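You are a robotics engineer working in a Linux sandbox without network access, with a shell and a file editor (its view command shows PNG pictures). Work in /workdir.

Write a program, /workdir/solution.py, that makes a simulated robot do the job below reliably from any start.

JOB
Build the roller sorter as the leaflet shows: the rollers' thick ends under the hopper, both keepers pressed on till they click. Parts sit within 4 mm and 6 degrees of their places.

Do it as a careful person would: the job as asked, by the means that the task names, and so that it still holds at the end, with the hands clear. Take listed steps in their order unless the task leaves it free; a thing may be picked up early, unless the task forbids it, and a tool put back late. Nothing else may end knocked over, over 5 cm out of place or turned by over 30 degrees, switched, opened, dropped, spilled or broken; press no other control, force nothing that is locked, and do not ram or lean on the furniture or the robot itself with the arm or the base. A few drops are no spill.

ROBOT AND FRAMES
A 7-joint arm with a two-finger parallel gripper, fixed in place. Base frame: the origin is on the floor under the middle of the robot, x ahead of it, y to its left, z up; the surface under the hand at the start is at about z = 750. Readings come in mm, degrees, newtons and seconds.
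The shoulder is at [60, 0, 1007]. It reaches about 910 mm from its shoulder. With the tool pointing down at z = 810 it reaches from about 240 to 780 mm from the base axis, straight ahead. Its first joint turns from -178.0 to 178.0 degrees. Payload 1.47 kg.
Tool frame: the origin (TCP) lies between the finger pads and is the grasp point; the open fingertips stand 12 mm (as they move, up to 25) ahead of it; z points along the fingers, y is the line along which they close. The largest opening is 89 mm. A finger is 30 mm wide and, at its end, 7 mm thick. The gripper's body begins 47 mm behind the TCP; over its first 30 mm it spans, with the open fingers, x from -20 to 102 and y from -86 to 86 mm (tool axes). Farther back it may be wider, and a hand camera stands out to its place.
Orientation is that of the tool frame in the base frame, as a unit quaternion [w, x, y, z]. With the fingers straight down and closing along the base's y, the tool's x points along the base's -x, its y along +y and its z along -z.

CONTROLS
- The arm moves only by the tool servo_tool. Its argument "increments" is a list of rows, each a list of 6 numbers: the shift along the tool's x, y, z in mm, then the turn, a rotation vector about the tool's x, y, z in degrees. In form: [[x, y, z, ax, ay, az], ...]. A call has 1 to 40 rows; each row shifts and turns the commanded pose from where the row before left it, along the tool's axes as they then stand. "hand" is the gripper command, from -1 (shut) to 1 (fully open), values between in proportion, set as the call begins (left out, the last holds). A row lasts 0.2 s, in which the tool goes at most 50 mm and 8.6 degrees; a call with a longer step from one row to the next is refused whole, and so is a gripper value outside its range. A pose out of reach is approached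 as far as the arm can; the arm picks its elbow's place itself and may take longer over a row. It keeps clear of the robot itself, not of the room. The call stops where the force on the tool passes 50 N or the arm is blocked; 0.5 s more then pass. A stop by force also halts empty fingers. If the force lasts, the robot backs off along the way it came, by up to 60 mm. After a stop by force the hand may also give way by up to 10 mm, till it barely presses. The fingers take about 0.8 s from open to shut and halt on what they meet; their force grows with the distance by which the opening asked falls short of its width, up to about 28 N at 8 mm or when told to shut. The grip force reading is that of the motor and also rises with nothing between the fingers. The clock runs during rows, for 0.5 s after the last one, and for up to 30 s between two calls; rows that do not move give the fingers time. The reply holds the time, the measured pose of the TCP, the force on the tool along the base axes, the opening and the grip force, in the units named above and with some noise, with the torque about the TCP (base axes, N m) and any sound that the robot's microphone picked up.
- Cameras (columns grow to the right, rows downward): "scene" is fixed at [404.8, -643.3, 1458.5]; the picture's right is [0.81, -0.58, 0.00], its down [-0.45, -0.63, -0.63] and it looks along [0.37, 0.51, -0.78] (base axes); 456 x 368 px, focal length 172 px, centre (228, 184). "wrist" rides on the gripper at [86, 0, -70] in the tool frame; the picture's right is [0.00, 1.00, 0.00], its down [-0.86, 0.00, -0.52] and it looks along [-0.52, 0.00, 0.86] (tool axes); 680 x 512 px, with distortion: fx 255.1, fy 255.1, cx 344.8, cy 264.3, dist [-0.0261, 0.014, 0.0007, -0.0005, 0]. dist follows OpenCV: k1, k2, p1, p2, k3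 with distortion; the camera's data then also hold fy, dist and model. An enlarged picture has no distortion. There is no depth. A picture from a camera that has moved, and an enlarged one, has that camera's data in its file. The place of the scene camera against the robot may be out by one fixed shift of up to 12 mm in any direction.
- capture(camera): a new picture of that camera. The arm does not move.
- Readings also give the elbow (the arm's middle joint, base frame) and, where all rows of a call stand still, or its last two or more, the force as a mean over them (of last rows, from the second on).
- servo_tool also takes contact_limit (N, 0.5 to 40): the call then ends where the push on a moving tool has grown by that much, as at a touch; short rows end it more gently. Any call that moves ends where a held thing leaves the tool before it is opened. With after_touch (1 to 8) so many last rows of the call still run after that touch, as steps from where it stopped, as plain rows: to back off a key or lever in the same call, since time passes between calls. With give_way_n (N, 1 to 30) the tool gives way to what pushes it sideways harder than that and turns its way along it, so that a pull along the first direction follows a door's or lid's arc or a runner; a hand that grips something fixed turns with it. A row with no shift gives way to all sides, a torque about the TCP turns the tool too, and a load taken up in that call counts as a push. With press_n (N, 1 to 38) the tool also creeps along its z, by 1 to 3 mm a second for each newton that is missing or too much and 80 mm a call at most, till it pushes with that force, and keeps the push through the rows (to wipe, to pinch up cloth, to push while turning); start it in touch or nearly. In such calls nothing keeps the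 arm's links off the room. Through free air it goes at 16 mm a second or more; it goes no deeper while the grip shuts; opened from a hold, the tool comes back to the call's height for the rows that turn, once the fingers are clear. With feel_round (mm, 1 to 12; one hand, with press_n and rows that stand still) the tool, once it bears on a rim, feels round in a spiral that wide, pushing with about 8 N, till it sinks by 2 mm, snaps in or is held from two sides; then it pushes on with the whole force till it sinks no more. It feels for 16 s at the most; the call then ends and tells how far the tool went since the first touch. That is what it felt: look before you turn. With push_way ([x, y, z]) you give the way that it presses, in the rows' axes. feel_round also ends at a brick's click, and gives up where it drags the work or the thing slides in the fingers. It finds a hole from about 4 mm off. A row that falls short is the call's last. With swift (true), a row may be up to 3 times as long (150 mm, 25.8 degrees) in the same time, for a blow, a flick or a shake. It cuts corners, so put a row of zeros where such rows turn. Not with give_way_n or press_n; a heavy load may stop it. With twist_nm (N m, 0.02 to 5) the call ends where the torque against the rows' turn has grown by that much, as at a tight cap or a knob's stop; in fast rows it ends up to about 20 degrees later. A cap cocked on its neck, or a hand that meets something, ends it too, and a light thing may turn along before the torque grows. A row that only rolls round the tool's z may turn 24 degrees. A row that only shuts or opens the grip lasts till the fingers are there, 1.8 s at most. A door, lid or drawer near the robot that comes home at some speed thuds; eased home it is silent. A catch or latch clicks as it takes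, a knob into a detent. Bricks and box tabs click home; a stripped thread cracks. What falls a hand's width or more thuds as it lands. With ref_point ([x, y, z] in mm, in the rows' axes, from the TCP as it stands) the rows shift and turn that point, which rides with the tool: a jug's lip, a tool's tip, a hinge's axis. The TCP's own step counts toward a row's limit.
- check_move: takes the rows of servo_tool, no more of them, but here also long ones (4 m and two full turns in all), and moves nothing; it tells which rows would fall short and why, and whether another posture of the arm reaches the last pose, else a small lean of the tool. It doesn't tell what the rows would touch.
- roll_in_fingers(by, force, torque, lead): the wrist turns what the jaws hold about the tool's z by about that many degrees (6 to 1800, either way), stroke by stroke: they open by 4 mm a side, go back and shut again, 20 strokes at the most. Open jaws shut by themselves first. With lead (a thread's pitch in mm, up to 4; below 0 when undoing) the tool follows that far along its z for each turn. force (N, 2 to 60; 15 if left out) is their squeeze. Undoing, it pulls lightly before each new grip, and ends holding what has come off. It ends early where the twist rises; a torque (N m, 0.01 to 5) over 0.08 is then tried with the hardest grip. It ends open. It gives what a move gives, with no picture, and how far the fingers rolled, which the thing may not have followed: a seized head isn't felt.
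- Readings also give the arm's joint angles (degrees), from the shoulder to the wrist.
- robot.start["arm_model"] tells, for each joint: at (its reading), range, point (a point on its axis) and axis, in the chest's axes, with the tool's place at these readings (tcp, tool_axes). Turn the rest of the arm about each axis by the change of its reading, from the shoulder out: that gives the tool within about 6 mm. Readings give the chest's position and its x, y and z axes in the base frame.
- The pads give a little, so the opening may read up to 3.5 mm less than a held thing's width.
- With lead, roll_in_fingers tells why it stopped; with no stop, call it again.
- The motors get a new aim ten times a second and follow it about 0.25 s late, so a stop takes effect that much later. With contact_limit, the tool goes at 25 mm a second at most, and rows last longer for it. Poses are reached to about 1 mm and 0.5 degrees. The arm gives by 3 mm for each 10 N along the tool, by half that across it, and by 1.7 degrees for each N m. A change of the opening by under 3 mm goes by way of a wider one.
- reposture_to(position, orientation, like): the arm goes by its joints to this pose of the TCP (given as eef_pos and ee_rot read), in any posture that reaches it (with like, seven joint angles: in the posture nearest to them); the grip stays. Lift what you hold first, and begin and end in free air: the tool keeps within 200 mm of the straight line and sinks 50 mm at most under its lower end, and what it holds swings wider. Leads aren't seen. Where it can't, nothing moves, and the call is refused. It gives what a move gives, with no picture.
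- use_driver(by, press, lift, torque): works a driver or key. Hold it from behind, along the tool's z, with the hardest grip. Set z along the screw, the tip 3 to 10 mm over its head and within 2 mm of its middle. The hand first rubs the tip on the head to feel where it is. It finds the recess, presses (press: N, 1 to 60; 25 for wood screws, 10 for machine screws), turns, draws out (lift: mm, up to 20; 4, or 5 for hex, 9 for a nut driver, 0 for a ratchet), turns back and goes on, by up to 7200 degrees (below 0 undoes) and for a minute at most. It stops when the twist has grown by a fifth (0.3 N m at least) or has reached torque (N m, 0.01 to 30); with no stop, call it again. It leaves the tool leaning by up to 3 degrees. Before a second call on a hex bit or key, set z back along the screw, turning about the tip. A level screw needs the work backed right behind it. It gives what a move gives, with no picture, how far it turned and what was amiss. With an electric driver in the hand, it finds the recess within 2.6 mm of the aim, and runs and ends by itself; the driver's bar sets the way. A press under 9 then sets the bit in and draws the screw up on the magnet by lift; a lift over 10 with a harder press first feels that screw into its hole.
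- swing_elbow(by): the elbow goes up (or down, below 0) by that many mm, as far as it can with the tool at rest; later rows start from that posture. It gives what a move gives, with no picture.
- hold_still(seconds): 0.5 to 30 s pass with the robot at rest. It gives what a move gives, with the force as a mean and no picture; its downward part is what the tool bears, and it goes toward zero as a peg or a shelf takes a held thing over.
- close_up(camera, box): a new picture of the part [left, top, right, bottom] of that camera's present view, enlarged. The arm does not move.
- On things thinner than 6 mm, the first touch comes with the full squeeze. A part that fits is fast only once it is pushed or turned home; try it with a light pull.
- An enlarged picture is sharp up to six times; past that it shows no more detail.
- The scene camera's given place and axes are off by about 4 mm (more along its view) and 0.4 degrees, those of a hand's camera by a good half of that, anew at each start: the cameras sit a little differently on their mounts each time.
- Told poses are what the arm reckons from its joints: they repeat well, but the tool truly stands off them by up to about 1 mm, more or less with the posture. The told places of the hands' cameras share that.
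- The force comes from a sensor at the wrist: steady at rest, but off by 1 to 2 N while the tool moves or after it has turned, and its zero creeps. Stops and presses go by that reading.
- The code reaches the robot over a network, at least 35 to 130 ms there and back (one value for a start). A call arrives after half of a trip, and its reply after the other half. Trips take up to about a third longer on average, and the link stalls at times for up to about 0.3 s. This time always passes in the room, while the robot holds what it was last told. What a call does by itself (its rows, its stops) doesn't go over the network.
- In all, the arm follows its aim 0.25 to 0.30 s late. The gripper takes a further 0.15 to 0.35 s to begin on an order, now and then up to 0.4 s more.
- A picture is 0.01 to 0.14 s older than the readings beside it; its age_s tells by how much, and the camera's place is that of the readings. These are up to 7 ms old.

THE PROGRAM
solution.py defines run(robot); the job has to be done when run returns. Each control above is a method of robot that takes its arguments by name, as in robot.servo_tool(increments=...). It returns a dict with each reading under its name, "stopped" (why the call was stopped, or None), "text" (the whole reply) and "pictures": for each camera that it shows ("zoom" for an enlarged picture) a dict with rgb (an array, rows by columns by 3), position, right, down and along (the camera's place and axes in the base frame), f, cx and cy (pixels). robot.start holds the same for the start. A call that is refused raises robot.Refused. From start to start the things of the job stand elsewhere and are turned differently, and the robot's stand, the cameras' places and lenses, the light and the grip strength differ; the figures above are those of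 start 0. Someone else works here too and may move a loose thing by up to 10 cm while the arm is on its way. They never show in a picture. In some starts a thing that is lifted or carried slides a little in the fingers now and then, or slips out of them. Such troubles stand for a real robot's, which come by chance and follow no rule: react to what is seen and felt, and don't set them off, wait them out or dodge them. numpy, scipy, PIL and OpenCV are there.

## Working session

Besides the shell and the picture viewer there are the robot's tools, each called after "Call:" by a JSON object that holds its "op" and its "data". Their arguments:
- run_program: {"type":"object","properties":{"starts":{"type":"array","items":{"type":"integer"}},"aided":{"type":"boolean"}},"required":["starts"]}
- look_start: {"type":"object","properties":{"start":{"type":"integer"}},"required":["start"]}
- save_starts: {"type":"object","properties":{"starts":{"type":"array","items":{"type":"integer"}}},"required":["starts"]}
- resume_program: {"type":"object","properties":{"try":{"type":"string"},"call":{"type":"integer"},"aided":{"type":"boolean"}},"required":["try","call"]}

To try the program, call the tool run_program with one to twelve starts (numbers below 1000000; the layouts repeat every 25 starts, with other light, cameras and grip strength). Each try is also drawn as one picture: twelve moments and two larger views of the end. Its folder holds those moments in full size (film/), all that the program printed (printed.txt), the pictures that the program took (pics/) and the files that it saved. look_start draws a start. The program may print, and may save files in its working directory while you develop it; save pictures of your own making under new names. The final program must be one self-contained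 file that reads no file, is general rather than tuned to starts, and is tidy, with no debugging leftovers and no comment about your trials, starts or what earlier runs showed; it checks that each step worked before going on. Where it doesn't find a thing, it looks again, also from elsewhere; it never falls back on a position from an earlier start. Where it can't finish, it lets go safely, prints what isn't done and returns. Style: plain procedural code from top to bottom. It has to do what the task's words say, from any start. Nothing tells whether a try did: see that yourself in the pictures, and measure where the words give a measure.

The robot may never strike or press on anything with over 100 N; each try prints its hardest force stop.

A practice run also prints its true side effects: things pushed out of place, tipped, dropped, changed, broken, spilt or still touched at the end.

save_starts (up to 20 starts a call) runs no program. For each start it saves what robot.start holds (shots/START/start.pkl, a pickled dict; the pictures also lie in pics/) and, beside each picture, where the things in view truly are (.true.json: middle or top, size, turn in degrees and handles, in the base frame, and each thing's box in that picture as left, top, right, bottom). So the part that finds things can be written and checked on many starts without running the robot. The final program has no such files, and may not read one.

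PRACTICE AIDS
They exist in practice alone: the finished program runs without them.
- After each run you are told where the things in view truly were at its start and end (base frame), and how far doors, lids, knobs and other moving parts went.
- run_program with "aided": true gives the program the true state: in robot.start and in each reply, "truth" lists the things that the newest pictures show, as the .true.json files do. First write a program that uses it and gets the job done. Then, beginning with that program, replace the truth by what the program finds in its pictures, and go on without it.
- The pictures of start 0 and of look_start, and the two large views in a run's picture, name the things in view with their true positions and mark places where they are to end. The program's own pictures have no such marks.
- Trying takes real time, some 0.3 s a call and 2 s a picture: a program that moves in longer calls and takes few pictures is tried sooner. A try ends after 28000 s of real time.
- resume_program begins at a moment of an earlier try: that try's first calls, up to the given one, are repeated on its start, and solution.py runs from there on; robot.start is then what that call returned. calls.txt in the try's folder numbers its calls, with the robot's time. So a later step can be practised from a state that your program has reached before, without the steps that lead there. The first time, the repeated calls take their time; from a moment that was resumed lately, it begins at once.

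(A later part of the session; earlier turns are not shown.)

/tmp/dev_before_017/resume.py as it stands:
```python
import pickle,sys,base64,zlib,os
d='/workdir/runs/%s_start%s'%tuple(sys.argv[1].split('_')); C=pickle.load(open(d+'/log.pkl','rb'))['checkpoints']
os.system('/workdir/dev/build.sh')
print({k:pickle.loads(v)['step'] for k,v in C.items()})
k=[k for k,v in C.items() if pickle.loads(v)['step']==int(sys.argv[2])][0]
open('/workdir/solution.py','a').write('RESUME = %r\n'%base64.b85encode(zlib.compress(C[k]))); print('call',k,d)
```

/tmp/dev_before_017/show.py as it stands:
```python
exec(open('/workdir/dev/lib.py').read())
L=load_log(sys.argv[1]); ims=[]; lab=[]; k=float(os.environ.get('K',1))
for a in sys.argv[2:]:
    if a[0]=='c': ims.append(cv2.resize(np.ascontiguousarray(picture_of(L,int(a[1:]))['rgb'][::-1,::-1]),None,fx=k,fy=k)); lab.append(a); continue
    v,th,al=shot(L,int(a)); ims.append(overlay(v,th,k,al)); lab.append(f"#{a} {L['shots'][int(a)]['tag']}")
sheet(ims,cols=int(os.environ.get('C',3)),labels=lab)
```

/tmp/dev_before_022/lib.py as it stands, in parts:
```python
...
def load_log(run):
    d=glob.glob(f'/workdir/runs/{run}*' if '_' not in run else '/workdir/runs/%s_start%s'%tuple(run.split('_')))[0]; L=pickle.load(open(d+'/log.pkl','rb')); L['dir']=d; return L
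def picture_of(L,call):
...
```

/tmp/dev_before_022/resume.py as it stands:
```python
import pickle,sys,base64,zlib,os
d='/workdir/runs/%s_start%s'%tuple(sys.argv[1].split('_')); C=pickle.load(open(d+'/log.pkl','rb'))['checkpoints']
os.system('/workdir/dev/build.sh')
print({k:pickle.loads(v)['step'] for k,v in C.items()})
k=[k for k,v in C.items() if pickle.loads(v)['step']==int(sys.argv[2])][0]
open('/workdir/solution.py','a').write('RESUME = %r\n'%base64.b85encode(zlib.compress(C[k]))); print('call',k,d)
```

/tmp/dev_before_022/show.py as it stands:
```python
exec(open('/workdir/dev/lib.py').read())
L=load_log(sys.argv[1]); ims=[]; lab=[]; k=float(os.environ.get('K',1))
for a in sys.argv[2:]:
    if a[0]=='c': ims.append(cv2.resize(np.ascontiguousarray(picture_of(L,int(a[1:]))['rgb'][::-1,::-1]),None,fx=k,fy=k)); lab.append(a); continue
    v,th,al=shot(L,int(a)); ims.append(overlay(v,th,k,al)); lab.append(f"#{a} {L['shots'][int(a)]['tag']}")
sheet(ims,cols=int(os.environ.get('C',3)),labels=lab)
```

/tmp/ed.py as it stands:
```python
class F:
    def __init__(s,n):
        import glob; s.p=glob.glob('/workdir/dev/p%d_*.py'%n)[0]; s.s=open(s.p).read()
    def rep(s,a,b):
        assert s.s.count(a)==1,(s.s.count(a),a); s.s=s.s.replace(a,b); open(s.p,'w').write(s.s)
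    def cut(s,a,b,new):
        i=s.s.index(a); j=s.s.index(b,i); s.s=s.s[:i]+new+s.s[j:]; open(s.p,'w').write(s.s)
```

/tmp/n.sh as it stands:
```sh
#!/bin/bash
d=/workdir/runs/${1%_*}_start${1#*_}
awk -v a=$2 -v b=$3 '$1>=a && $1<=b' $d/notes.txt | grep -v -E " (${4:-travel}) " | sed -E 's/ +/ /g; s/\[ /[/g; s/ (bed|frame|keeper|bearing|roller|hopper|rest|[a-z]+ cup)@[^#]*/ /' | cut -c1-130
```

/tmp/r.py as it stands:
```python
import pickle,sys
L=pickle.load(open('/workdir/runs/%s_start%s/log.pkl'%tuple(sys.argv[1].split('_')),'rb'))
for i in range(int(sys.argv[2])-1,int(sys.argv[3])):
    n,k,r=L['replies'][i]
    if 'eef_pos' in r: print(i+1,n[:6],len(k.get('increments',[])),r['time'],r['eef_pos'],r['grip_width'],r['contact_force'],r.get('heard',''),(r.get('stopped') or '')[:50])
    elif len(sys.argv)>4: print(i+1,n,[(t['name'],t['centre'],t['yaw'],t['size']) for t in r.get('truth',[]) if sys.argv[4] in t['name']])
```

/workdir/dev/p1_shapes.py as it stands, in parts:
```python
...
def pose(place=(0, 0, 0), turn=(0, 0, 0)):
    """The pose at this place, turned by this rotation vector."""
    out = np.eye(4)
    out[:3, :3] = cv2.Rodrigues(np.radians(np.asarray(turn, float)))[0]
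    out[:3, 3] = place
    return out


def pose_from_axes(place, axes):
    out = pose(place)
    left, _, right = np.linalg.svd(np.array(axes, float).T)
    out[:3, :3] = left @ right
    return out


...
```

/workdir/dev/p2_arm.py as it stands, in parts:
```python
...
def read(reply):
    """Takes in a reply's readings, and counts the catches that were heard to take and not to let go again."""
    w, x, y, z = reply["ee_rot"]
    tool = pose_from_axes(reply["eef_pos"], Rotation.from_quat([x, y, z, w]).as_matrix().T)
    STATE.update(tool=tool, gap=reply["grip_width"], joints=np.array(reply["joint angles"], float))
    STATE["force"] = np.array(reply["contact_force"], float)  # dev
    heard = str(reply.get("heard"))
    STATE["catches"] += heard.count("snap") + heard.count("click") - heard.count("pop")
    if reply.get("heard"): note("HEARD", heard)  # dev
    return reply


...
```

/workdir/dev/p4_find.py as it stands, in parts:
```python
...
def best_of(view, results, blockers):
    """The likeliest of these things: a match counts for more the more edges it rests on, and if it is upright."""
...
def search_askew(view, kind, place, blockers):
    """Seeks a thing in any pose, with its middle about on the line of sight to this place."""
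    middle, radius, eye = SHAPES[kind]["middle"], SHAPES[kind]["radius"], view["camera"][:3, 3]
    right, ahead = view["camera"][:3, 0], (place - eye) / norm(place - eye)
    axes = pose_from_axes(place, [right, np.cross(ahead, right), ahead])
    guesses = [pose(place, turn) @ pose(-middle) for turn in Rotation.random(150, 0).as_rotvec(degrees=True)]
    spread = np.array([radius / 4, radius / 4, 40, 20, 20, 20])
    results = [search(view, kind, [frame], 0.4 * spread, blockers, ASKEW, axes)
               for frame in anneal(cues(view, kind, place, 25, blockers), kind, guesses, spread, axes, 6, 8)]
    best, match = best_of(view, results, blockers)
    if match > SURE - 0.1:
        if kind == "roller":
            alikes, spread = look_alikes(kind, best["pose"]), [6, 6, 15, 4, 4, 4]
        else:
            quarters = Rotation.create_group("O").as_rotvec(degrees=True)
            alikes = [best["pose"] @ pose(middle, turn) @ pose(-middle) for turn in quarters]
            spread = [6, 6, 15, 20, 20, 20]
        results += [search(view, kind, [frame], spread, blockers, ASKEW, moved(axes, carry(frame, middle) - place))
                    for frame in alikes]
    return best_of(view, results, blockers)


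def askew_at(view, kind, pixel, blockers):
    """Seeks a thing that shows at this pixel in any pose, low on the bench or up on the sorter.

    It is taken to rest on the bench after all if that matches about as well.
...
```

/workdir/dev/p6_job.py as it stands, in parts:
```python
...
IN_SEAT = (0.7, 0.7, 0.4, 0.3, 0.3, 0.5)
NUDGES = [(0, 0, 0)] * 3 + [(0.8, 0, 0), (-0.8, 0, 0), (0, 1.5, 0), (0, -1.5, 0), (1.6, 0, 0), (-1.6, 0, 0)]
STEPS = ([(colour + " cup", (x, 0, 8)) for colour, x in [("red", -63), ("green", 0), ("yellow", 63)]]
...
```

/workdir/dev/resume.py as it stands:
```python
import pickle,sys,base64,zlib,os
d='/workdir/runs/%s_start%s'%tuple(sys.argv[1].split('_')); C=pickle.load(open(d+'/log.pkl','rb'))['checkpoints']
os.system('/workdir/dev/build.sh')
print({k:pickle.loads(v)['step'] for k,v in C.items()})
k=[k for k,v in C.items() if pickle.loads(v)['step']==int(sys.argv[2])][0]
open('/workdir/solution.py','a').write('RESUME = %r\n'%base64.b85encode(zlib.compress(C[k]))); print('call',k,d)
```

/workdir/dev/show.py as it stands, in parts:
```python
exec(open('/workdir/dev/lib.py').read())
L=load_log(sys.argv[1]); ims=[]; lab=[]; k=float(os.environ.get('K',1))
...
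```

Call:
{"op": "run_program", "data": {"starts": [203,204,205,206,207,208,209,210,211,212], "aided": true}}

```text
start 203: the program ran to its end; ended at 704 s after 412 calls; force stops 0; side effects: none; picture: runs/023_start203/film.png
truly, at the start (base frame, mm): sorter bed middle [563.0, 2.0, 817.0], turned -86.0 degrees; red catch cup middle [725.0, -422.0, 771.0], turned -115.0 degrees; green catch cup middle [377.0, -388.0, 771.0], turned 8.0 degrees; yellow catch cup middle [620.0, -368.0, 771.0], turned 108.0 degrees; end frame middle [534.0, 232.0, 796.0], turned -88.0 degrees; bronze bearing middle [464.0, 417.0, 760.0], turned -163.0 degrees; bronze bearing middle [385.0, 261.0, 760.0], turned 54.0 degrees; end frame middle [402.0, 152.0, 796.0], turned -70.0 degrees; bronze bearing middle [777.0, 386.0, 760.0], turned 178.0 degrees; bronze bearing middle [678.0, 256.0, 760.0], turned -111.0 degrees; stepped roller middle [591.0, -210.0, 773.0], turned 100.0 degrees; stepped roller middle [601.0, -272.0, 773.0], turned 100.0 degrees; blue hopper middle [741.0, 147.0, 772.0], turned -69.0 degrees; orange keeper middle [422.0, 338.0, 756.0], turned -112.0 degrees; orange keeper middle [755.0, 272.0, 756.0], turned 121.0 degrees; roller rest middle [602.0, -239.0, 763.0], turned 10.0 degrees
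truly, at the end (base frame, mm): sorter bed middle [563.0, 2.0, 817.0], turned -86.0 degrees; red catch cup middle [558.0, 65.0, 779.0], turned -86.0 degrees; green catch cup middle [562.0, 3.0, 779.0], turned -86.0 degrees; yellow catch cup middle [566.0, -60.0, 779.0], turned 94.0 degrees; end frame middle [556.0, 114.0, 804.0], turned -86.0 degrees; bronze bearing middle [550.0, -111.0, 830.0], turned 94.0 degrees; end frame middle [570.0, -109.0, 805.0], turned -86.0 degrees; bronze bearing middle [591.0, -107.0, 830.0], turned -86.0 degrees; bronze bearing middle [576.0, 115.0, 830.0], turned -86.0 degrees; stepped roller middle [583.0, 10.0, 833.0], turned 4.0 degrees; stepped roller middle [543.0, 9.0, 833.0], turned 4.0 degrees; blue hopper middle [579.0, 72.0, 875.0], turned -86.0 degrees; orange keeper middle [570.0, -109.0, 846.0], turned 94.0 degrees; orange keeper middle [556.0, 114.0, 846.0], turned 94.0 degrees; leaflet middle [916.0, 15.0, 883.0], turned -90.0 degrees; roller rest middle [602.0, -239.0, 763.0], turned 10.0 degrees
truly, parts that move: second cardboard box left flap turns from -90 (shut) to 60 (open) degrees: 7 at the start, 7 to 7 on the way, 7 at the end
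The sorter is built.
calls 412 cpu 102 148 SLID 0.98 [|153 STOPPED servo_tool stopped|201 STUCK bearing|224 SLID 1.00 [|248 STUCK bearing|278 STUCK bearing|303 SLID 0.95 [0.71|354 HEARD snap|377 HEARD snap|401 STOPPED servo_tool stopped|403 SLID 0.93 [-0.38

start 204: the program ran to its end; ended at 960 s after 477 calls; force stops 0; side effects: none; picture: runs/023_start204/film.png
truly, at the start (base frame, mm): sorter bed middle [608.0, -54.0, 817.0], turned -2.0 degrees; red catch cup middle [719.0, -389.0, 771.0], turned -128.0 degrees; green catch cup middle [446.0, -295.0, 771.0], turned 166.0 degrees; yellow catch cup middle [453.0, -474.0, 771.0], turned 5.0 degrees; end frame middle [607.0, 227.0, 796.0], turned -109.0 degrees; bronze bearing middle [514.0, 362.0, 760.0], turned -83.0 degrees; bronze bearing middle [748.0, 179.0, 760.0], turned -118.0 degrees; end frame middle [576.0, 148.0, 796.0], turned -99.0 degrees; bronze bearing middle [438.0, 200.0, 760.0], turned 29.0 degrees; bronze bearing middle [542.0, 71.0, 760.0], turned -171.0 degrees; stepped roller middle [680.0, -201.0, 773.0], turned 92.0 degrees; stepped roller middle [683.0, -263.0, 773.0], turned 92.0 degrees; blue hopper middle [705.0, 332.0, 772.0], turned -161.0 degrees; orange keeper middle [397.0, 56.0, 756.0], turned 130.0 degrees; orange keeper middle [363.0, 259.0, 756.0], turned 151.0 degrees
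truly, at the end (base frame, mm): sorter bed middle [608.0, -54.0, 817.0], turned -2.0 degrees; red catch cup middle [545.0, -51.0, 779.0], turned 178.0 degrees; green catch cup middle [608.0, -54.0, 779.0], turned 178.0 degrees; yellow catch cup middle [670.0, -57.0, 779.0], turned -2.0 degrees; end frame middle [720.0, -58.0, 805.0], turned 178.0 degrees; bronze bearing middle [719.0, -79.0, 830.0], turned 178.0 degrees; bronze bearing middle [721.0, -38.0, 830.0], turned -2.0 degrees; end frame middle [496.0, -49.0, 804.0], turned 178.0 degrees; stepped roller middle [602.0, -74.0, 833.0], turned 88.0 degrees; stepped roller middle [603.0, -33.0, 833.0], turned 88.0 degrees; blue hopper middle [541.0, -30.0, 875.0], turned -2.0 degrees; orange keeper middle [496.0, -49.0, 846.0], turned -2.0 degrees; orange keeper middle [720.0, -58.0, 846.0], turned 178.0 degrees; roller rest middle [688.0, -231.0, 763.0], turned 2.0 degrees; leaflet middle [902.0, 80.0, 883.0], turned -88.0 degrees
truly, parts that move: second cardboard box left flap turns from -90 (shut) to 60 (open) degrees: 7 at the start, 7 to 7 on the way, 7 at the end
The sorter is built.
calls 477 cpu 318 51 STOPPED reposture_to the|51 HEARD thud|52 SLIPPED 0.00 [|54 LOST red cup|76 SLID 0.85 [-1.32|141 STOPPED servo_tool stopped|141 HEARD thud|142 SLIPPED 0.00 [576.3|144 LOST frame|164 SLID 0.99 [|299 STOPPED servo_tool stopped|300 SLIPPED 0.00 [|302 LOST roller|309 NO PLAN roller|332 NO PLAN roller|332 LOST roller|339 NO PLAN roller|339 LOST roller|348 NO PLAN roller|348 LOST roller|356 NO PLAN roller|356 LOST roller|406 HEARD snap|419 STOPPED servo_tool stopped|420 SLIPPED 0.00 [362.|422 LOST keeper|444 HEARD snap

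start 205: the program ran to its end; ended at 731 s after 419 calls; force stops 0; side effects: none; picture: runs/023_start205/film.png
truly, at the start (base frame, mm): sorter bed middle [463.0, 25.0, 817.0], turned 66.0 degrees; red catch cup middle [782.0, -305.0, 771.0], turned 78.0 degrees; green catch cup middle [664.0, -398.0, 771.0], turned 14.0 degrees; yellow catch cup middle [488.0, -371.0, 771.0], turned -11.0 degrees; end frame middle [657.0, 268.0, 796.0], turned -63.0 degrees; bronze bearing middle [795.0, 351.0, 760.0], turned -16.0 degrees; bronze bearing middle [422.0, 257.0, 760.0], turned 60.0 degrees; end frame middle [550.0, 240.0, 796.0], turned -107.0 degrees; bronze bearing middle [403.0, 350.0, 760.0], turned 33.0 degrees; bronze bearing middle [707.0, 80.0, 760.0], turned -70.0 degrees; stepped roller middle [533.0, -206.0, 773.0], turned 99.0 degrees; stepped roller middle [543.0, -267.0, 773.0], turned 99.0 degrees; blue hopper middle [637.0, 380.0, 772.0], turned 132.0 degrees; orange keeper middle [739.0, 192.0, 756.0], turned 169.0 degrees; orange keeper middle [694.0, -78.0, 756.0], turned 29.0 degrees; roller rest middle [544.0, -235.0, 763.0], turned 9.0 degrees
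truly, at the end (base frame, mm): sorter bed middle [463.0, 25.0, 817.0], turned 66.0 degrees; red catch cup middle [437.0, -33.0, 779.0], turned -114.0 degrees; green catch cup middle [463.0, 25.0, 779.0], turned -114.0 degrees; yellow catch cup middle [488.0, 82.0, 779.0], turned 66.0 degrees; end frame middle [508.0, 127.0, 805.0], turned -114.0 degrees; bronze bearing middle [526.0, 119.0, 830.0], turned 66.0 degrees; end frame middle [418.0, -77.0, 804.0], turned -114.0 degrees; bronze bearing middle [489.0, 135.0, 830.0], turned -114.0 degrees; bronze bearing middle [436.0, -86.0, 830.0], turned -114.0 degrees; stepped roller middle [441.0, 27.0, 833.0], turned 156.0 degrees; stepped roller middle [479.0, 10.0, 833.0], turned 156.0 degrees; blue hopper middle [416.0, -29.0, 875.0], turned 66.0 degrees; orange keeper middle [508.0, 127.0, 846.0], turned 67.0 degrees; orange keeper middle [418.0, -77.0, 846.0], turned 67.0 degrees; roller rest middle [544.0, -234.0, 763.0], turned 9.0 degrees
truly, parts that move: second cardboard box left flap turns from -90 (shut) to 60 (open) degrees: 7 at the start, 7 to 7 on the way, 7 at the end
The sorter is built.
calls 419 cpu 91 49 SLID 0.97 [-1.59|66 MISSED green cup|69 LOST green cup|92 STOPPED servo_tool stopped|141 STOPPED servo_tool stopped|212 SLID 0.99 [|212 STUCK bearing|241 STUCK bearing|264 SLID 0.97 [|357 SLID 0.98 [-1.36|360 STOPPED servo_tool stopped|360 HEARD snap|380 SLID 0.93 [-3.49|385 STOPPED servo_tool stopped|385 HEARD snap

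start 206: the program ran to its end; ended at 799 s after 425 calls; force stops 0; side effects: none; picture: runs/023_start206/film.png
truly, at the start (base frame, mm): sorter bed middle [611.0, 29.0, 817.0], turned 83.0 degrees; red catch cup middle [585.0, -436.0, 771.0], turned 160.0 degrees; green catch cup middle [386.0, -402.0, 771.0], turned 156.0 degrees; yellow catch cup middle [456.0, -145.0, 771.0], turned -161.0 degrees; end frame middle [499.0, 237.0, 796.0], turned -84.0 degrees; bronze bearing middle [667.0, 457.0, 760.0], turned -180.0 degrees; bronze bearing middle [352.0, 240.0, 760.0], turned -5.0 degrees; end frame middle [511.0, 318.0, 796.0], turned -100.0 degrees; bronze bearing middle [459.0, 424.0, 760.0], turned -32.0 degrees; bronze bearing middle [787.0, 142.0, 760.0], turned -174.0 degrees; stepped roller middle [657.0, -248.0, 773.0], turned 120.0 degrees; stepped roller middle [688.0, -301.0, 773.0], turned 120.0 degrees; blue hopper middle [681.0, 302.0, 772.0], turned -42.0 degrees; orange keeper middle [786.0, 434.0, 756.0], turned -176.0 degrees; orange keeper middle [400.0, 223.0, 756.0], turned 1.0 degrees; roller rest middle [678.0, -271.0, 763.0], turned 30.0 degrees
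truly, at the end (base frame, mm): sorter bed middle [611.0, 29.0, 817.0], turned 83.0 degrees; red catch cup middle [603.0, -34.0, 779.0], turned -97.0 degrees; green catch cup middle [611.0, 29.0, 779.0], turned -97.0 degrees; yellow catch cup middle [618.0, 92.0, 779.0], turned 83.0 degrees; end frame middle [597.0, -82.0, 804.0], turned -97.0 degrees; bronze bearing middle [645.0, 138.0, 830.0], turned 83.0 degrees; bronze bearing middle [617.0, -85.0, 830.0], turned -97.0 degrees; end frame middle [625.0, 140.0, 805.0], turned -97.0 degrees; bronze bearing middle [605.0, 143.0, 830.0], turned -97.0 degrees; stepped roller middle [590.0, 26.0, 833.0], turned 173.0 degrees; stepped roller middle [631.0, 21.0, 833.0], turned 173.0 degrees; blue hopper middle [582.0, -36.0, 875.0], turned 83.0 degrees; orange keeper middle [625.0, 140.0, 846.0], turned 84.0 degrees; orange keeper middle [597.0, -82.0, 846.0], turned -97.0 degrees; leaflet middle [934.0, 20.0, 883.0], turned -90.0 degrees; roller rest middle [678.0, -271.0, 763.0], turned 30.0 degrees
truly, parts that move: second cardboard box left flap turns from -90 (shut) to 60 (open) degrees: 7 at the start, 7 to 7 on the way, 7 at the end
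The sorter is built.
calls 425 cpu 105 82 STOPPED servo_tool stopped|96 MISSED yellow cup|101 LOST yellow cup|153 STOPPED servo_tool stopped|360 HEARD snap|384 HEARD snap|385 HEARD pop|393 HEARD snap|393 PRESSED -8.46 [-0.3

start 207: the program ran to its end; ended at 779 s after 423 calls; force stops 0; side effects: none; picture: runs/023_start207/film.png
truly, at the start (base frame, mm): sorter bed middle [489.0, 88.0, 817.0], turned -153.0 degrees; red catch cup middle [768.0, -383.0, 771.0], turned -3.0 degrees; green catch cup middle [433.0, -330.0, 771.0], turned 90.0 degrees; yellow catch cup middle [579.0, -386.0, 771.0], turned -159.0 degrees; end frame middle [688.0, 303.0, 796.0], turned -100.0 degrees; bronze bearing middle [664.0, 487.0, 760.0], turned 126.0 degrees; bronze bearing middle [453.0, 257.0, 760.0], turned 179.0 degrees; end frame middle [566.0, 287.0, 796.0], turned -56.0 degrees; bronze bearing middle [567.0, 411.0, 760.0], turned 73.0 degrees; bronze bearing middle [690.0, 175.0, 760.0], turned 170.0 degrees; stepped roller middle [660.0, -133.0, 773.0], turned 110.0 degrees; stepped roller middle [681.0, -191.0, 773.0], turned 110.0 degrees; blue hopper middle [379.0, 369.0, 772.0], turned 118.0 degrees; orange keeper middle [820.0, 160.0, 756.0], turned -146.0 degrees; orange keeper middle [842.0, 329.0, 756.0], turned -30.0 degrees
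truly, at the end (base frame, mm): sorter bed middle [489.0, 88.0, 817.0], turned -153.0 degrees; red catch cup middle [546.0, 117.0, 779.0], turned 27.0 degrees; green catch cup middle [490.0, 88.0, 779.0], turned -153.0 degrees; yellow catch cup middle [433.0, 59.0, 779.0], turned -153.0 degrees; end frame middle [390.0, 37.0, 805.0], turned -153.0 degrees; bronze bearing middle [380.0, 55.0, 830.0], turned 27.0 degrees; bronze bearing middle [579.0, 157.0, 830.0], turned 27.0 degrees; end frame middle [589.0, 139.0, 804.0], turned -153.0 degrees; bronze bearing middle [398.0, 19.0, 830.0], turned 27.0 degrees; bronze bearing middle [598.0, 121.0, 830.0], turned 27.0 degrees; stepped roller middle [505.0, 73.0, 833.0], turned -63.0 degrees; stepped roller middle [486.0, 110.0, 833.0], turned -63.0 degrees; blue hopper middle [559.0, 101.0, 875.0], turned -153.0 degrees; orange keeper middle [589.0, 139.0, 846.0], turned 27.0 degrees; orange keeper middle [390.0, 37.0, 846.0], turned 27.0 degrees; roller rest middle [676.0, -159.0, 763.0], turned 20.0 degrees
truly, parts that move: second cardboard box left flap turns from -90 (shut) to 60 (open) degrees: 7 at the start, 7 to 7 on the way, 7 at the end
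The sorter is built.
calls 423 cpu 128 93 MISSED yellow cup|96 LOST yellow cup|336 HEARD snap|339 NO PLAN keeper|346 DRAWN 21.80 45.00|349 LOST keeper|390 HEARD snap

start 208: the program ran to its end; ended at 726 s after 399 calls; force stops 0; side effects: none; picture: runs/023_start208/film.png
truly, at the start (base frame, mm): sorter bed middle [525.0, -89.0, 817.0], turned -14.0 degrees; red catch cup middle [742.0, -429.0, 771.0], turned 85.0 degrees; green catch cup middle [399.0, -298.0, 771.0], turned 58.0 degrees; yellow catch cup middle [509.0, -471.0, 771.0], turned 2.0 degrees; end frame middle [619.0, 152.0, 796.0], turned -104.0 degrees; bronze bearing middle [584.0, 91.0, 760.0], turned -167.0 degrees; bronze bearing middle [491.0, 218.0, 760.0], turned 147.0 degrees; end frame middle [612.0, 218.0, 796.0], turned -80.0 degrees; bronze bearing middle [714.0, 285.0, 760.0], turned 47.0 degrees; bronze bearing middle [483.0, 347.0, 760.0], turned -162.0 degrees; stepped roller middle [672.0, -244.0, 773.0], turned 96.0 degrees; stepped roller middle [679.0, -306.0, 773.0], turned 96.0 degrees; blue hopper middle [720.0, 418.0, 772.0], turned 109.0 degrees; orange keeper middle [742.0, 96.0, 756.0], turned 5.0 degrees; orange keeper middle [817.0, 280.0, 756.0], turned -74.0 degrees; roller rest middle [682.0, -274.0, 763.0], turned 6.0 degrees
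truly, at the end (base frame, mm): sorter bed middle [525.0, -89.0, 817.0], turned -14.0 degrees; red catch cup middle [464.0, -74.0, 779.0], turned 166.0 degrees; green catch cup middle [525.0, -89.0, 779.0], turned 166.0 degrees; yellow catch cup middle [585.0, -105.0, 779.0], turned -14.0 degrees; end frame middle [416.0, -62.0, 804.0], turned -14.0 degrees; end frame middle [634.0, -116.0, 805.0], turned -14.0 degrees; bronze bearing middle [639.0, -96.0, 830.0], turned 166.0 degrees; bronze bearing middle [629.0, -136.0, 830.0], turned 166.0 degrees; stepped roller middle [524.0, -68.0, 833.0], turned 76.0 degrees; stepped roller middle [514.0, -107.0, 833.0], turned 76.0 degrees; blue hopper middle [464.0, -53.0, 875.0], turned -14.0 degrees; orange keeper middle [416.0, -62.0, 846.0], turned 166.0 degrees; orange keeper middle [634.0, -116.0, 846.0], turned -14.0 degrees; roller rest middle [682.0, -274.0, 763.0], turned 6.0 degrees; leaflet middle [921.0, 22.0, 883.0], turned -90.0 degrees
truly, parts that move: second cardboard box left flap turns from -90 (shut) to 60 (open) degrees: 7 at the start, 7 to 7 on the way, 7 at the end
The sorter is built.
calls 399 cpu 98 147 SLID 0.97 [-0.23|221 STUCK bearing|250 STUCK bearing|300 SLID 0.95 [-0.58|324 SLID 0.96 [-0.95|328 HEARD snap|367 HEARD snap

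start 209: the program ran to its end; ended at 657 s after 392 calls; force stops 0; side effects: none; picture: runs/023_start209/film.png
truly, at the start (base frame, mm): sorter bed middle [598.0, -77.0, 817.0], turned -1.0 degrees; red catch cup middle [715.0, -502.0, 771.0], turned 38.0 degrees; green catch cup middle [601.0, -534.0, 771.0], turned 93.0 degrees; yellow catch cup middle [429.0, -550.0, 771.0], turned -79.0 degrees; end frame middle [504.0, 32.0, 796.0], turned -97.0 degrees; bronze bearing middle [509.0, 213.0, 760.0], turned 31.0 degrees; bronze bearing middle [469.0, 270.0, 760.0], turned -161.0 degrees; end frame middle [580.0, 120.0, 796.0], turned -94.0 degrees; bronze bearing middle [643.0, 339.0, 760.0], turned 25.0 degrees; bronze bearing middle [703.0, 186.0, 760.0], turned 136.0 degrees; stepped roller middle [558.0, -335.0, 773.0], turned 100.0 degrees; stepped roller middle [569.0, -396.0, 773.0], turned 100.0 degrees; blue hopper middle [737.0, 320.0, 772.0], turned -49.0 degrees; orange keeper middle [663.0, 62.0, 756.0], turned -106.0 degrees; orange keeper middle [549.0, 323.0, 756.0], turned 5.0 degrees; roller rest middle [570.0, -363.0, 763.0], turned 10.0 degrees
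truly, at the end (base frame, mm): sorter bed middle [598.0, -77.0, 817.0], turned -1.0 degrees; red catch cup middle [535.0, -76.0, 779.0], turned 180.0 degrees; green catch cup middle [598.0, -78.0, 779.0], turned -1.0 degrees; yellow catch cup middle [660.0, -78.0, 779.0], turned -1.0 degrees; end frame middle [486.0, -75.0, 804.0], turned 179.0 degrees; bronze bearing middle [486.0, -96.0, 830.0], turned -1.0 degrees; end frame middle [710.0, -78.0, 805.0], turned 179.0 degrees; bronze bearing middle [709.0, -99.0, 830.0], turned 179.0 degrees; bronze bearing middle [711.0, -58.0, 830.0], turned -1.0 degrees; stepped roller middle [593.0, -56.0, 833.0], turned 89.0 degrees; stepped roller middle [592.0, -98.0, 833.0], turned 89.0 degrees; blue hopper middle [531.0, -55.0, 875.0], turned -1.0 degrees; orange keeper middle [486.0, -75.0, 846.0], turned 179.0 degrees; orange keeper middle [710.0, -78.0, 846.0], turned -2.0 degrees; leaflet middle [900.0, -60.0, 883.0], turned -91.0 degrees; roller rest middle [570.0, -364.0, 763.0], turned 10.0 degrees
truly, parts that move: second cardboard box left flap turns from -90 (shut) to 60 (open) degrees: 7 at the start, 7 to 7 on the way, 7 at the end; second cardboard box back flap turns from -90 (shut) to 60 (open) degrees: 4.2 at the start, 4.2 to 4.2 on the way, 4.2 at the end
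The sorter is built.
calls 392 cpu 95 54 SLID 0.93 [-1.75|59 STOPPED servo_tool stopped|192 MISSED bearing|195 LOST bearing|214 SLID 1.00 [|337 HEARD snap|360 HEARD snap|383 SLID 0.91 [-1.15

start 210: the program ran to its end; ended at 712 s after 410 calls; force stops 0; side effects: none; picture: runs/023_start210/film.png
truly, at the start (base frame, mm): sorter bed middle [395.0, 10.0, 817.0], turned -85.0 degrees; red catch cup middle [821.0, -324.0, 771.0], turned 34.0 degrees; green catch cup middle [628.0, -92.0, 771.0], turned -10.0 degrees; yellow catch cup middle [654.0, -430.0, 771.0], turned -106.0 degrees; end frame middle [469.0, 215.0, 796.0], turned -66.0 degrees; bronze bearing middle [650.0, 141.0, 760.0], turned 120.0 degrees; bronze bearing middle [590.0, -3.0, 760.0], turned 10.0 degrees; end frame middle [647.0, 316.0, 796.0], turned -125.0 degrees; bronze bearing middle [790.0, 349.0, 760.0], turned 49.0 degrees; bronze bearing middle [421.0, 322.0, 760.0], turned -15.0 degrees; stepped roller middle [562.0, -247.0, 773.0], turned 84.0 degrees; stepped roller middle [555.0, -309.0, 773.0], turned 84.0 degrees; blue hopper middle [747.0, 189.0, 772.0], turned -176.0 degrees; orange keeper middle [542.0, 346.0, 756.0], turned -67.0 degrees; orange keeper middle [718.0, 77.0, 756.0], turned 91.0 degrees; roller rest middle [565.0, -278.0, 763.0], turned -6.0 degrees
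truly, at the end (base frame, mm): sorter bed middle [395.0, 10.0, 817.0], turned -85.0 degrees; red catch cup middle [390.0, 73.0, 779.0], turned 95.0 degrees; green catch cup middle [395.0, 10.0, 779.0], turned -85.0 degrees; yellow catch cup middle [400.0, -53.0, 779.0], turned 95.0 degrees; end frame middle [386.0, 121.0, 804.0], turned -85.0 degrees; bronze bearing middle [425.0, -99.0, 830.0], turned 95.0 degrees; end frame middle [405.0, -102.0, 805.0], turned -85.0 degrees; bronze bearing middle [385.0, -103.0, 830.0], turned 95.0 degrees; bronze bearing middle [406.0, 123.0, 830.0], turned -85.0 degrees; stepped roller middle [415.0, 18.0, 833.0], turned 5.0 degrees; stepped roller middle [374.0, 15.0, 833.0], turned 5.0 degrees; blue hopper middle [410.0, 79.0, 875.0], turned -85.0 degrees; orange keeper middle [386.0, 121.0, 846.0], turned -85.0 degrees; orange keeper middle [405.0, -102.0, 846.0], turned -85.0 degrees; roller rest middle [565.0, -278.0, 763.0], turned -7.0 degrees
truly, parts that move: second cardboard box left flap turns from -90 (shut) to 60 (open) degrees: 7 at the start, 7 to 7 on the way, 7 at the end
The sorter is built.
calls 410 cpu 100 50 REFUSED reposture_to it|75 SLID 0.90 [|118 REFUSED reposture_to it|350 SLID 0.98 [-2.37|355 STOPPED servo_tool stopped|355 HEARD snap|378 HEARD snap

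start 211: the program ran to its end; ended at 783 s after 453 calls; force stops 0; side effects: none; picture: runs/023_start211/film.png
truly, at the start (base frame, mm): sorter bed middle [709.0, 108.0, 817.0], turned -108.0 degrees; red catch cup middle [407.0, -361.0, 771.0], turned -7.0 degrees; green catch cup middle [296.0, -155.0, 771.0], turned -55.0 degrees; yellow catch cup middle [556.0, -358.0, 771.0], turned 28.0 degrees; end frame middle [526.0, 268.0, 796.0], turned -95.0 degrees; bronze bearing middle [364.0, 474.0, 760.0], turned -81.0 degrees; bronze bearing middle [329.0, 288.0, 760.0], turned -137.0 degrees; end frame middle [542.0, 382.0, 796.0], turned -84.0 degrees; bronze bearing middle [555.0, 504.0, 760.0], turned -48.0 degrees; bronze bearing middle [484.0, 68.0, 760.0], turned -30.0 degrees; stepped roller middle [633.0, -163.0, 773.0], turned 99.0 degrees; stepped roller middle [643.0, -224.0, 773.0], turned 99.0 degrees; blue hopper middle [752.0, 349.0, 772.0], turned 59.0 degrees; orange keeper middle [502.0, 201.0, 756.0], turned 117.0 degrees; orange keeper middle [679.0, 459.0, 756.0], turned -180.0 degrees
truly, at the end (base frame, mm): sorter bed middle [709.0, 108.0, 817.0], turned -108.0 degrees; red catch cup middle [729.0, 168.0, 779.0], turned -108.0 degrees; green catch cup middle [708.0, 108.0, 779.0], turned 72.0 degrees; yellow catch cup middle [689.0, 48.0, 779.0], turned 72.0 degrees; end frame middle [744.0, 215.0, 804.0], turned -108.0 degrees; bronze bearing middle [656.0, 8.0, 830.0], turned -108.0 degrees; bronze bearing middle [694.0, -5.0, 830.0], turned 72.0 degrees; end frame middle [675.0, 2.0, 805.0], turned -108.0 degrees; bronze bearing middle [724.0, 222.0, 830.0], turned -108.0 degrees; bronze bearing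 middle [763.0, 210.0, 830.0], turned -108.0 degrees; stepped roller middle [731.0, 109.0, 833.0], turned -18.0 degrees; stepped roller middle [692.0, 121.0, 833.0], turned -18.0 degrees; blue hopper middle [750.0, 167.0, 875.0], turned -108.0 degrees; orange keeper middle [744.0, 215.0, 846.0], turned 72.0 degrees; orange keeper middle [675.0, 2.0, 846.0], turned 72.0 degrees; leaflet middle [934.0, 70.0, 883.0], turned -90.0 degrees
truly, parts that move: second cardboard box left flap turns from -90 (shut) to 60 (open) degrees: 7 at the start, 7 to 7 on the way, 7 at the end; second cardboard box back flap turns from -90 (shut) to 60 (open) degrees: 4.2 at the start, 4.2 to 4.2 on the way, 4.2 at the end
The sorter is built.
calls 453 cpu 96 50 STOPPED reposture_to the|50 HEARD thud|51 SLIPPED 0.00 [|53 LOST red cup|71 SLID 0.91 [-1.53|76 STOPPED servo_tool stopped|149 SLID 0.99 [|265 STUCK bearing|271 STUCK bearing|277 STUCK bearing|283 STUCK bearing|289 STUCK bearing|366 HEARD snap|389 HEARD snap|390 HEARD pop|398 HEARD snap|398 PRESSED -8.50 [-0.4|412 REFUSED reposture_to it|441 STOPPED servo_tool stopped

start 212: the program ran to its end; ended at 690 s after 386 calls; force stops 0; side effects: none; picture: runs/023_start212/film.png
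truly, at the start (base frame, mm): sorter bed middle [563.0, 4.0, 817.0], turned 1.0 degrees; red catch cup middle [487.0, -363.0, 771.0], turned 119.0 degrees; green catch cup middle [455.0, -148.0, 771.0], turned 87.0 degrees; yellow catch cup middle [643.0, -350.0, 771.0], turned -16.0 degrees; end frame middle [534.0, 272.0, 796.0], turned -110.0 degrees; bronze bearing middle [419.0, 338.0, 760.0], turned 118.0 degrees; bronze bearing middle [622.0, 126.0, 760.0], turned 124.0 degrees; end frame middle [502.0, 328.0, 796.0], turned -97.0 degrees; bronze bearing middle [536.0, 191.0, 760.0], turned 71.0 degrees; bronze bearing middle [577.0, 455.0, 760.0], turned 2.0 degrees; stepped roller middle [674.0, -139.0, 773.0], turned 80.0 degrees; stepped roller middle [663.0, -200.0, 773.0], turned 80.0 degrees; blue hopper middle [746.0, 337.0, 772.0], turned -29.0 degrees; orange keeper middle [627.0, 331.0, 756.0], turned 151.0 degrees; orange keeper middle [734.0, 171.0, 756.0], turned 85.0 degrees
truly, at the end (base frame, mm): sorter bed middle [563.0, 4.0, 817.0], turned 1.0 degrees; red catch cup middle [500.0, 3.0, 779.0], turned 1.0 degrees; green catch cup middle [563.0, 5.0, 779.0], turned -179.0 degrees; yellow catch cup middle [626.0, 5.0, 779.0], turned 1.0 degrees; end frame middle [452.0, 3.0, 804.0], turned 1.0 degrees; bronze bearing middle [675.0, 26.0, 830.0], turned -179.0 degrees; end frame middle [675.0, 5.0, 805.0], turned 1.0 degrees; bronze bearing middle [675.0, -15.0, 830.0], turned -179.0 degrees; stepped roller middle [556.0, 25.0, 833.0], turned 91.0 degrees; stepped roller middle [558.0, -16.0, 833.0], turned 91.0 degrees; blue hopper middle [495.0, 24.0, 875.0], turned 1.0 degrees; orange keeper middle [675.0, 5.0, 846.0], turned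 -180.0 degrees; orange keeper middle [452.0, 3.0, 846.0], turned 0.0 degrees; roller rest middle [675.0, -170.0, 763.0], turned -10.0 degrees; leaflet middle [916.0, 139.0, 883.0], turned -89.0 degrees
truly, parts that move: second cardboard box left flap turns from -90 (shut) to 60 (open) degrees: 7 at the start, 7 to 7 on the way, 7 at the end; second cardboard box back flap turns from -90 (shut) to 60 (open) degrees: 4.2 at the start, 4.2 to 4.2 on the way, 4.2 at the end
The sorter is built.
calls 386 cpu 81 201 STUCK bearing|254 STUCK bearing|331 HEARD snap|354 HEARD snap|377 SLID 0.91 [-0.41
```

```bash
cd /workdir; awk '$1>=292 && $1<=372' runs/023_start204/notes.txt | grep -v -E " (travel|sorter) " | sed -E 's/ +/ /g; s/\[ /[/g' | cut -c1-140; /tmp/n.sh 023_206 376 396 "travel|sorter|seat"; python3 /tmp/r.py 023_206 382 387
```

```text
293 locate 0.97 roller@[680.5 -201.2 774.3]y2.4 #120
296 down [0.34 0.07 0.35] [-0.2 -0.3 0. ]
297 shut 28.80 29 [0.9 1.1 0.1]
298 lifted 28.50 [-0.1 0.3 -3.6]
299 STOPPED servo_tool stopped in row 4: the held thing left the tool; the commanded pose is now the measured one [0.4, 0.9, 0.3]
300 SLIPPED 0.00 [671.7 -202.4 929.1]
302 LOST roller@[680.5 -201.2 774.3]y2.4
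306 seek roller [676.17 -201.82 876.57]
308 found roller 0.34 0.27 roller@[819.4 -18.7 776.3]y-89.7 #122
309 rival 0.64 0.05 0.92 0.00 roller@[700.8 -196.9 788.8]y0.8 #123
309 found roller 0.92 0.00 roller@[700.8 -196.9 788.8]y0.8 #124
309 NO PLAN roller@[700.8 -196.9 788.8]y0.8
309 plan roller 29 0.00 0.07 True [673.69 -263.19 794.16]
312 locate 0.99 roller@[682.8 -263.4 774.1]y2.3 #125
315 down [0.22 -0.42 -0.24] [-0.2 -0.1 0. ]
316 shut 28.80 29 [0.5 0.3 0.1]
317 lifted 28.50 [-0.2 -0.3 -4.2]
324 held 1.00 [0.08 0.51 -0.37] [-0.02 0.23 -0.09] roller@[602. -34.5 871.2]y-2.1 #128
324 seat 0.81 bed@[608.5 -54.6 819. ]y-2.4 #129
324 off [-1.01 -0.15 36.18] [-0.27 -0.22 0.3 ]
326 held 0.95 [0.03 0.12 0.07] [-0. 0.06 -0.08] roller@[602.9 -34.3 850.9]y-2.6 #130
326 seat 0.79 bed@[608.3 -54.9 818.8]y-2.3 #131
326 off [0.18 0.51 16.05] [0.17 -0.12 -0.24]
328 lowered -0.36 [0.1 -0.1 -2. ] 0
329 held 0.98 [0.02 -0.22 -0.06] [0. 0.06 0.07] roller@[602.9 -34.2 834.5]y-2.5 #132
329 seat 0.81 bed@[608.4 -54.7 819. ]y-2.4 #133
329 off [0.15 0.43 -0.63] [-0.08 -0.41 -0.14]
332 after 0.93 [-0.2 0.1 -1.04] [-0.01 -0.23 -0.06] roller@[602.5 -34.5 834.1]y-2.5 #134
332 STEP roller (0, -20, 83)
332 NO PLAN roller@[700.8 -196.9 788.8]y0.8
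332 LOST roller@[700.8 -196.9 788.8]y0.8
336 seek roller [700.83 -196.91 788.85]
338 found roller 0.39 0.26 roller@[819. 40.3 780. ]y-89.7 #136
339 rival 0.76 0.08 0.92 0.00 roller@[700.9 -197.2 788.7]y0.7 #137
339 found roller 0.92 0.00 roller@[700.9 -197.2 788.7]y0.7 #138
339 NO PLAN roller@[700.9 -197.2 788.7]y0.7
339 LOST roller@[700.9 -197.2 788.7]y0.7
342 seek roller [700.94 -197.2 788.68]
344 found roller 0.43 0.27 roller@[819.4 36.9 778.3]y-89.6 #140
345 found roller 0.83 0.03 roller@[699.7 -196.8 782. ]y0.6 #141
345 plan roller 29 0.10 0.25 True [690.23 -196.9 800.77]
348 rival 0.56 0.44 0.98 0.02 roller@[701.2 -197.1 788.8]y0.7 #142
348 locate 0.98 roller@[701.2 -197.1 788.8]y0.7 #143
348 NO PLAN roller@[701.2 -197.1 788.8]y0.7
348 LOST roller@[701.2 -197.1 788.8]y0.7
353 seek roller [701.18 -197.07 788.76]
355 found roller 0.42 0.27 roller@[819.2 39.6 780.3]y-89.6 #145
356 rival 0.72 0.36 0.93 0.00 roller@[701.1 -197.3 788.9]y0.8 #146
356 found roller 0.93 0.00 roller@[701.1 -197.3 788.9]y0.8 #147
356 NO PLAN roller@[701.1 -197.3 788.9]y0.8
356 LOST roller@[701.1 -197.3 788.9]y0.8
360 seek roller [701.07 -197.33 788.86]
362 found roller 0.43 0.29 roller@[819.4 35.7 778.5]y-89.6 #149
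363 found roller 0.82 0.02 roller@[699.7 -196.5 782.3]y0.6 #150
363 plan roller 29 0.02 0.17 True [690.22 -196.65 801.01]
366 locate 0.87 roller@[701.1 -197.2 788.8]y0.7 #151
369 down [-0.11 0.93 0.58] [0.2 0.4 0. ]
370 shut 28.80 29 [0.9 0.3 0.1]
371 lifted 28.80 [0.1 0.4 -3.8]
380 held 1.00 [0.22 -0.27 0.01] [-0.05 0.13 0.05] #151
380 off [-0.15 0.1 35.28] [0.11 0.15 -0.47]
382 held 1.00 [-0.03 0.01 -0.2 ] [-0.06 0. 0.06] #153
382 off [-0.19 0.09 15.44] [0.04 0.11 -0.33]
384 HEARD snap
384 lowered 0.05 [-0.6 -0.3 0.7] 2
385 HEARD pop
387 after 0.98 [0.24 0.25 0.41] [-0.14 0.03 0.59] #155
393 HEARD snap
393 PRESSED -8.46 [-0.3 -0.1 0.4] 2
395 STEP hopper (-68, 0, 103)
395 plan hopper 54 0.04 0.18 True [665.97 286.31 800.89]
383 servo_ 1 720.0 [625.1, 142.0, 881.6] 84.0 [0.1, -0.1, -0.4]  
384 servo_ 23 725.0 [625.4, 142.2, 866.2] 84.0 [-0.6, -0.3, 0.7] snap stopped in row 22: the force on the tool changed b
385 servo_ 2 726.5 [625.3, 142.1, 866.1] 88.7 [0.1, -0.2, 0.4] pop 
386 servo_ 5 728.3 [625.5, 142.1, 916.2] 88.7 [-0.1, -0.2, -0.1]  
```

```bash
cd /workdir; cat > /tmp/bs.py <<'E'
import glob,re,numpy as np,sys
np.set_printoptions(precision=1,suppress=True)
num=lambda s:np.array([float(x) for x in re.findall(r'-?\d+\.?\d*',s)])
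fin=[];n=0;hist={}
for d in sorted(sum([glob.glob('/workdir/runs/%s_*'%a) for a in sys.argv[1:]],[])):
    L=open(d+'/notes.txt').read().split('\n'); step=None; tries=[]
    for i,l in enumerate(L):
        w=l.split()
        if len(w)<2: continue
        if w[1]=='STEP':
            if step=='bearing' and tries:
                n+=1; fin.append(tries[-1][1]); hist[len(tries)]=hist.get(len(tries),0)+1
                if len(tries)>2: print(d[-12:],grip,' | '.join(f'{z:.0f} {o[0]:.1f},{o[1]:.1f}' for z,o in tries))
            step=w[2]; tries=[]
        if w[1]=='plan': grip=' '.join(w[3:6])
        if w[1]=='lowered' and step=='bearing' and i+3<len(L) and L[i+3].split()[1]=='off': tries.append((float(w[2]),num(L[i+3].split('off')[1])))
fin=np.array(fin); print(n,hist,fin.mean(0),fin.std(0))
E
python3 /tmp/bs.py 020 022 023
```

```text
020_start181 32 30.00 30.21 18 0.2,0.5 | 19 -1.6,0.6 | 19 -1.5,1.4 | 19 -1.8,1.0 | 19 -1.6,1.8 | -1 -0.4,-0.7
022_start175 32 0.01 0.20 20 -1.2,-1.1 | 18 0.5,-0.1 | -1 0.3,0.3
022_start178 32 0.00 0.10 17 0.0,0.4 | 18 -0.1,0.1 | 18 0.1,0.2 | 19 0.9,-1.3 | 18 -0.5,-0.2 | -1 0.1,0.9
023_start211 32 0.00 0.21 17 -0.3,0.5 | 17 0.3,0.6 | 18 -0.1,0.2 | 18 0.7,0.2 | 19 -0.9,-1.7 | -1 -0.3,1.4
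88 {1: 69, 6: 3, 2: 15, 3: 1} [-0.1 -0.   0.1 -0.  -0.   0. ] [0.5 0.5 0.4 0.1 0.1 0.2]
```

```bash
cd /workdir; export OMP_NUM_THREADS=1; cat > /tmp/sl.py <<'E'
exec(open('/workdir/dev/lib.py').read())
import re
for d in sorted(sum([glob.glob('/workdir/runs/%s_*'%a) for a in sys.argv[1:]],[])):
    if not os.path.exists(d+'/notes.txt'): continue
    N=open(d+'/notes.txt').read().split('\n')
    if not any(' SLIPPED ' in l for l in N): continue
    L=pickle.load(open(d+'/log.pkl','rb')); R=L['replies']
    for i,l in enumerate(N):
        if ' lifted ' in l: lift=int(l.split()[0])
        if ' plan ' in l: kind=l.split()[2]
        if ' SLIPPED ' in l:
            c=int(l.split()[0]); first=next((k for k in range(lift-1,c) if 'left the tool' in str(R[k][2].get('stopped')) or R[k][2].get('grip_width',99)<5),c-1)
            a,b=R[lift-1][2],R[first][2]
            nxt=next((m for m in N[i:] if ' plan ' in m),'')
            print(d[-12:],kind,'dt',round(b['time']-a['time'],1),R[first][0],'from',np.array(a['eef_pos']).round(),'at',np.array(b['eef_pos']).round(),'next',nxt[nxt.find('['):])
E
python3 /tmp/sl.py 01[0-6] 020 022 023
```

```text
013_start154 frame dt 3.4 reposture_to from [606. 228. 859.] at [720. -58. 901.] next [641.08 182.75 827.97]
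013_start154 frame dt 2.2 reposture_to from [641. 183. 858.] at [651. 165. 902.] next [597.74 120.02 768.91]
013_start154 bearing dt 0.0 servo_tool from [542.  72. 807.] at [542.  72. 807.] next [526.01  70.76 778.54]
013_start155 frame dt 1.3 servo_tool from [657. 269. 856.] at [658. 269. 901.] next [648.37 260.71 826.57]
013_start155 bearing dt 4.8 reposture_to from [403. 351. 808.] at [486. 162. 900.] next [454.69 264.32 776.51]
014_start156 keeper dt 1.5 servo_tool from [399. 223. 802.] at [403. 225. 862.] next [402.17 216.14 773.42]
014_start158 bearing dt 3.9 reposture_to from [483. 347. 808.] at [ 629. -137.  901.] next [589.5  213.77 783.35]
015_start159 green dt 7.5 servo_tool from [ 602. -521.  823.] at [629. -98. 894.] next [ 623.03 -100.61  815.77]
015_start159 frame dt 10.5 servo_tool from [500.  33. 857.] at [700. -63. 913.] next [580.6  119.86 827.44]
015_start159 bearing dt 7.9 servo_tool from [510. 213. 807.] at [669. -29. 908.] next [667.04 -21.36 798.61]
015_start159 keeper dt 2.6 reposture_to from [664.  63. 803.] at [662.  48. 903.] next [653.28  50.86 772.94]
016_start161 red dt 5.0 reposture_to from [ 408. -361.  826.] at [ 632. -197.  957.] next [ 497.07 -322.68  796.91]
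016_start162 keeper dt 4.5 reposture_to from [734. 171. 801.] at [ 492.   72. 1051.] next [708.86 216.47 772.87]
016_start176 red dt 0.0 servo_tool from [ 646. -490.  825.] at [ 646. -490.  825.] next [ 646.47 -493.1   794.03]
020_start183 keeper dt 2.3 servo_tool from [814. 279. 817.] at [814. 279. 901.] next [801.48 267.74 780.87]
020_start186 hopper dt 0.0 servo_tool from [715. 371. 815.] at [715. 371. 815.] next [712.04 371.83 783.31]
022_start175 roller dt 2.0 servo_tool from [ 595. -294.  825.] at [ 595. -293.  942.] next [ 595.43 -289.5   792.2 ]
023_start204 red dt 6.3 reposture_to from [ 715. -387.  825.] at [ 460. -156. 1051.] next [ 556.91 -144.84  810.84]
023_start204 frame dt 2.7 servo_tool from [576. 148. 858.] at [576. 147. 982.] next [576.17 146.79 827.69]
023_start204 roller dt 1.6 servo_tool from [ 671. -202.  825.] at [ 672. -202.  930.] next [ 673.69 -263.19  794.16]
023_start204 keeper dt 2.2 servo_tool from [363. 258. 802.] at [362. 258. 901.] next [362.85 256.13 772.72]
023_start211 red dt 4.9 reposture_to from [ 406. -370.  826.] at [ 625. -211.  964.] next [ 482.95 -339.2   796.96]
```

```bash
cd /workdir; export OMP_NUM_THREADS=1; python3 - <<'E'
exec(open('/tmp/ed.py').read())
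f=F(4)
f.rep('''                    for frame in alikes]
    return best_of(view, results, blockers)
''','''                    for frame in alikes]
    best, match = best_of(view, results, blockers)
    if kind == "roller":    # its roll doesn't show: take its y to be level, as its grips do
        along = best["pose"][:3, 0]
        best["pose"] = pose_from_axes(best["pose"][:3, 3], [along, np.cross(Z, along), Z])
    return best, match
''')
f=F(6)
f.cut('NUDGES =','STEPS =','''NUDGES = [(0, 0, 0), (0, 0, 0), (0, 1.2, 0), (0, -1.2, 0), (0.8, 0, 0), (-0.8, 0, 0), (0, 0, 0), (0, 2, 0), (0, -2, 0),
          (1.6, 0, 0), (-1.6, 0, 0)]
''')
E
python3 - <<'E'
exec(open('/workdir/dev/lib.py').read())
for tilt in (0,5,20,45):
    a=pose(turn=30*Z)@pose(turn=tilt*Y)@pose(turn=130*X); al=a[:3,0]
    b=pose_from_axes((0,0,0),[al,np.cross(Z,al),Z]); print(tilt,np.degrees(np.arccos(min(1,b[:3,0]@al))),b[2,1],np.linalg.det(b))
E
```

```text
0 1.7075472925031877e-06 0.0 1.0000000000000002
5 2.5000000000005365 -1.6237003329523798e-17 1.0
20 10.000000000000085 -2.5317353702098787e-16 0.9999999999999998
45 22.50000000000012 4.543127409291618e-17 0.9999999999999997
```

```bash
cd /workdir; export OMP_NUM_THREADS=1; python3 - <<'E'
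exec(open('/tmp/ed.py').read())
f=F(4)
f.rep('''        along = best["pose"][:3, 0]
        best["pose"] = pose_from_axes(best["pose"][:3, 3], [along, np.cross(Z, along), Z])
''','''        along, across = best["pose"][:3, 0], np.cross(Z, best["pose"][:3, 0])
        best["pose"] = pose_from_axes(best["pose"][:3, 3], [along, across, np.cross(along, across)])
''')
E
python3 dev/resume.py 023_204 10; K=0.7 C=2 python3 dev/show.py 023_204 124 143
```

```text
1944 solution.py
{40: 0, 84: 1, 108: 2, 131: 3, 172: 4, 195: 5, 218: 6, 241: 7, 265: 8, 289: 9, 332: 10, 386: 11, 409: 12, 447: 13}
call 332 /workdir/runs/023_start204
```

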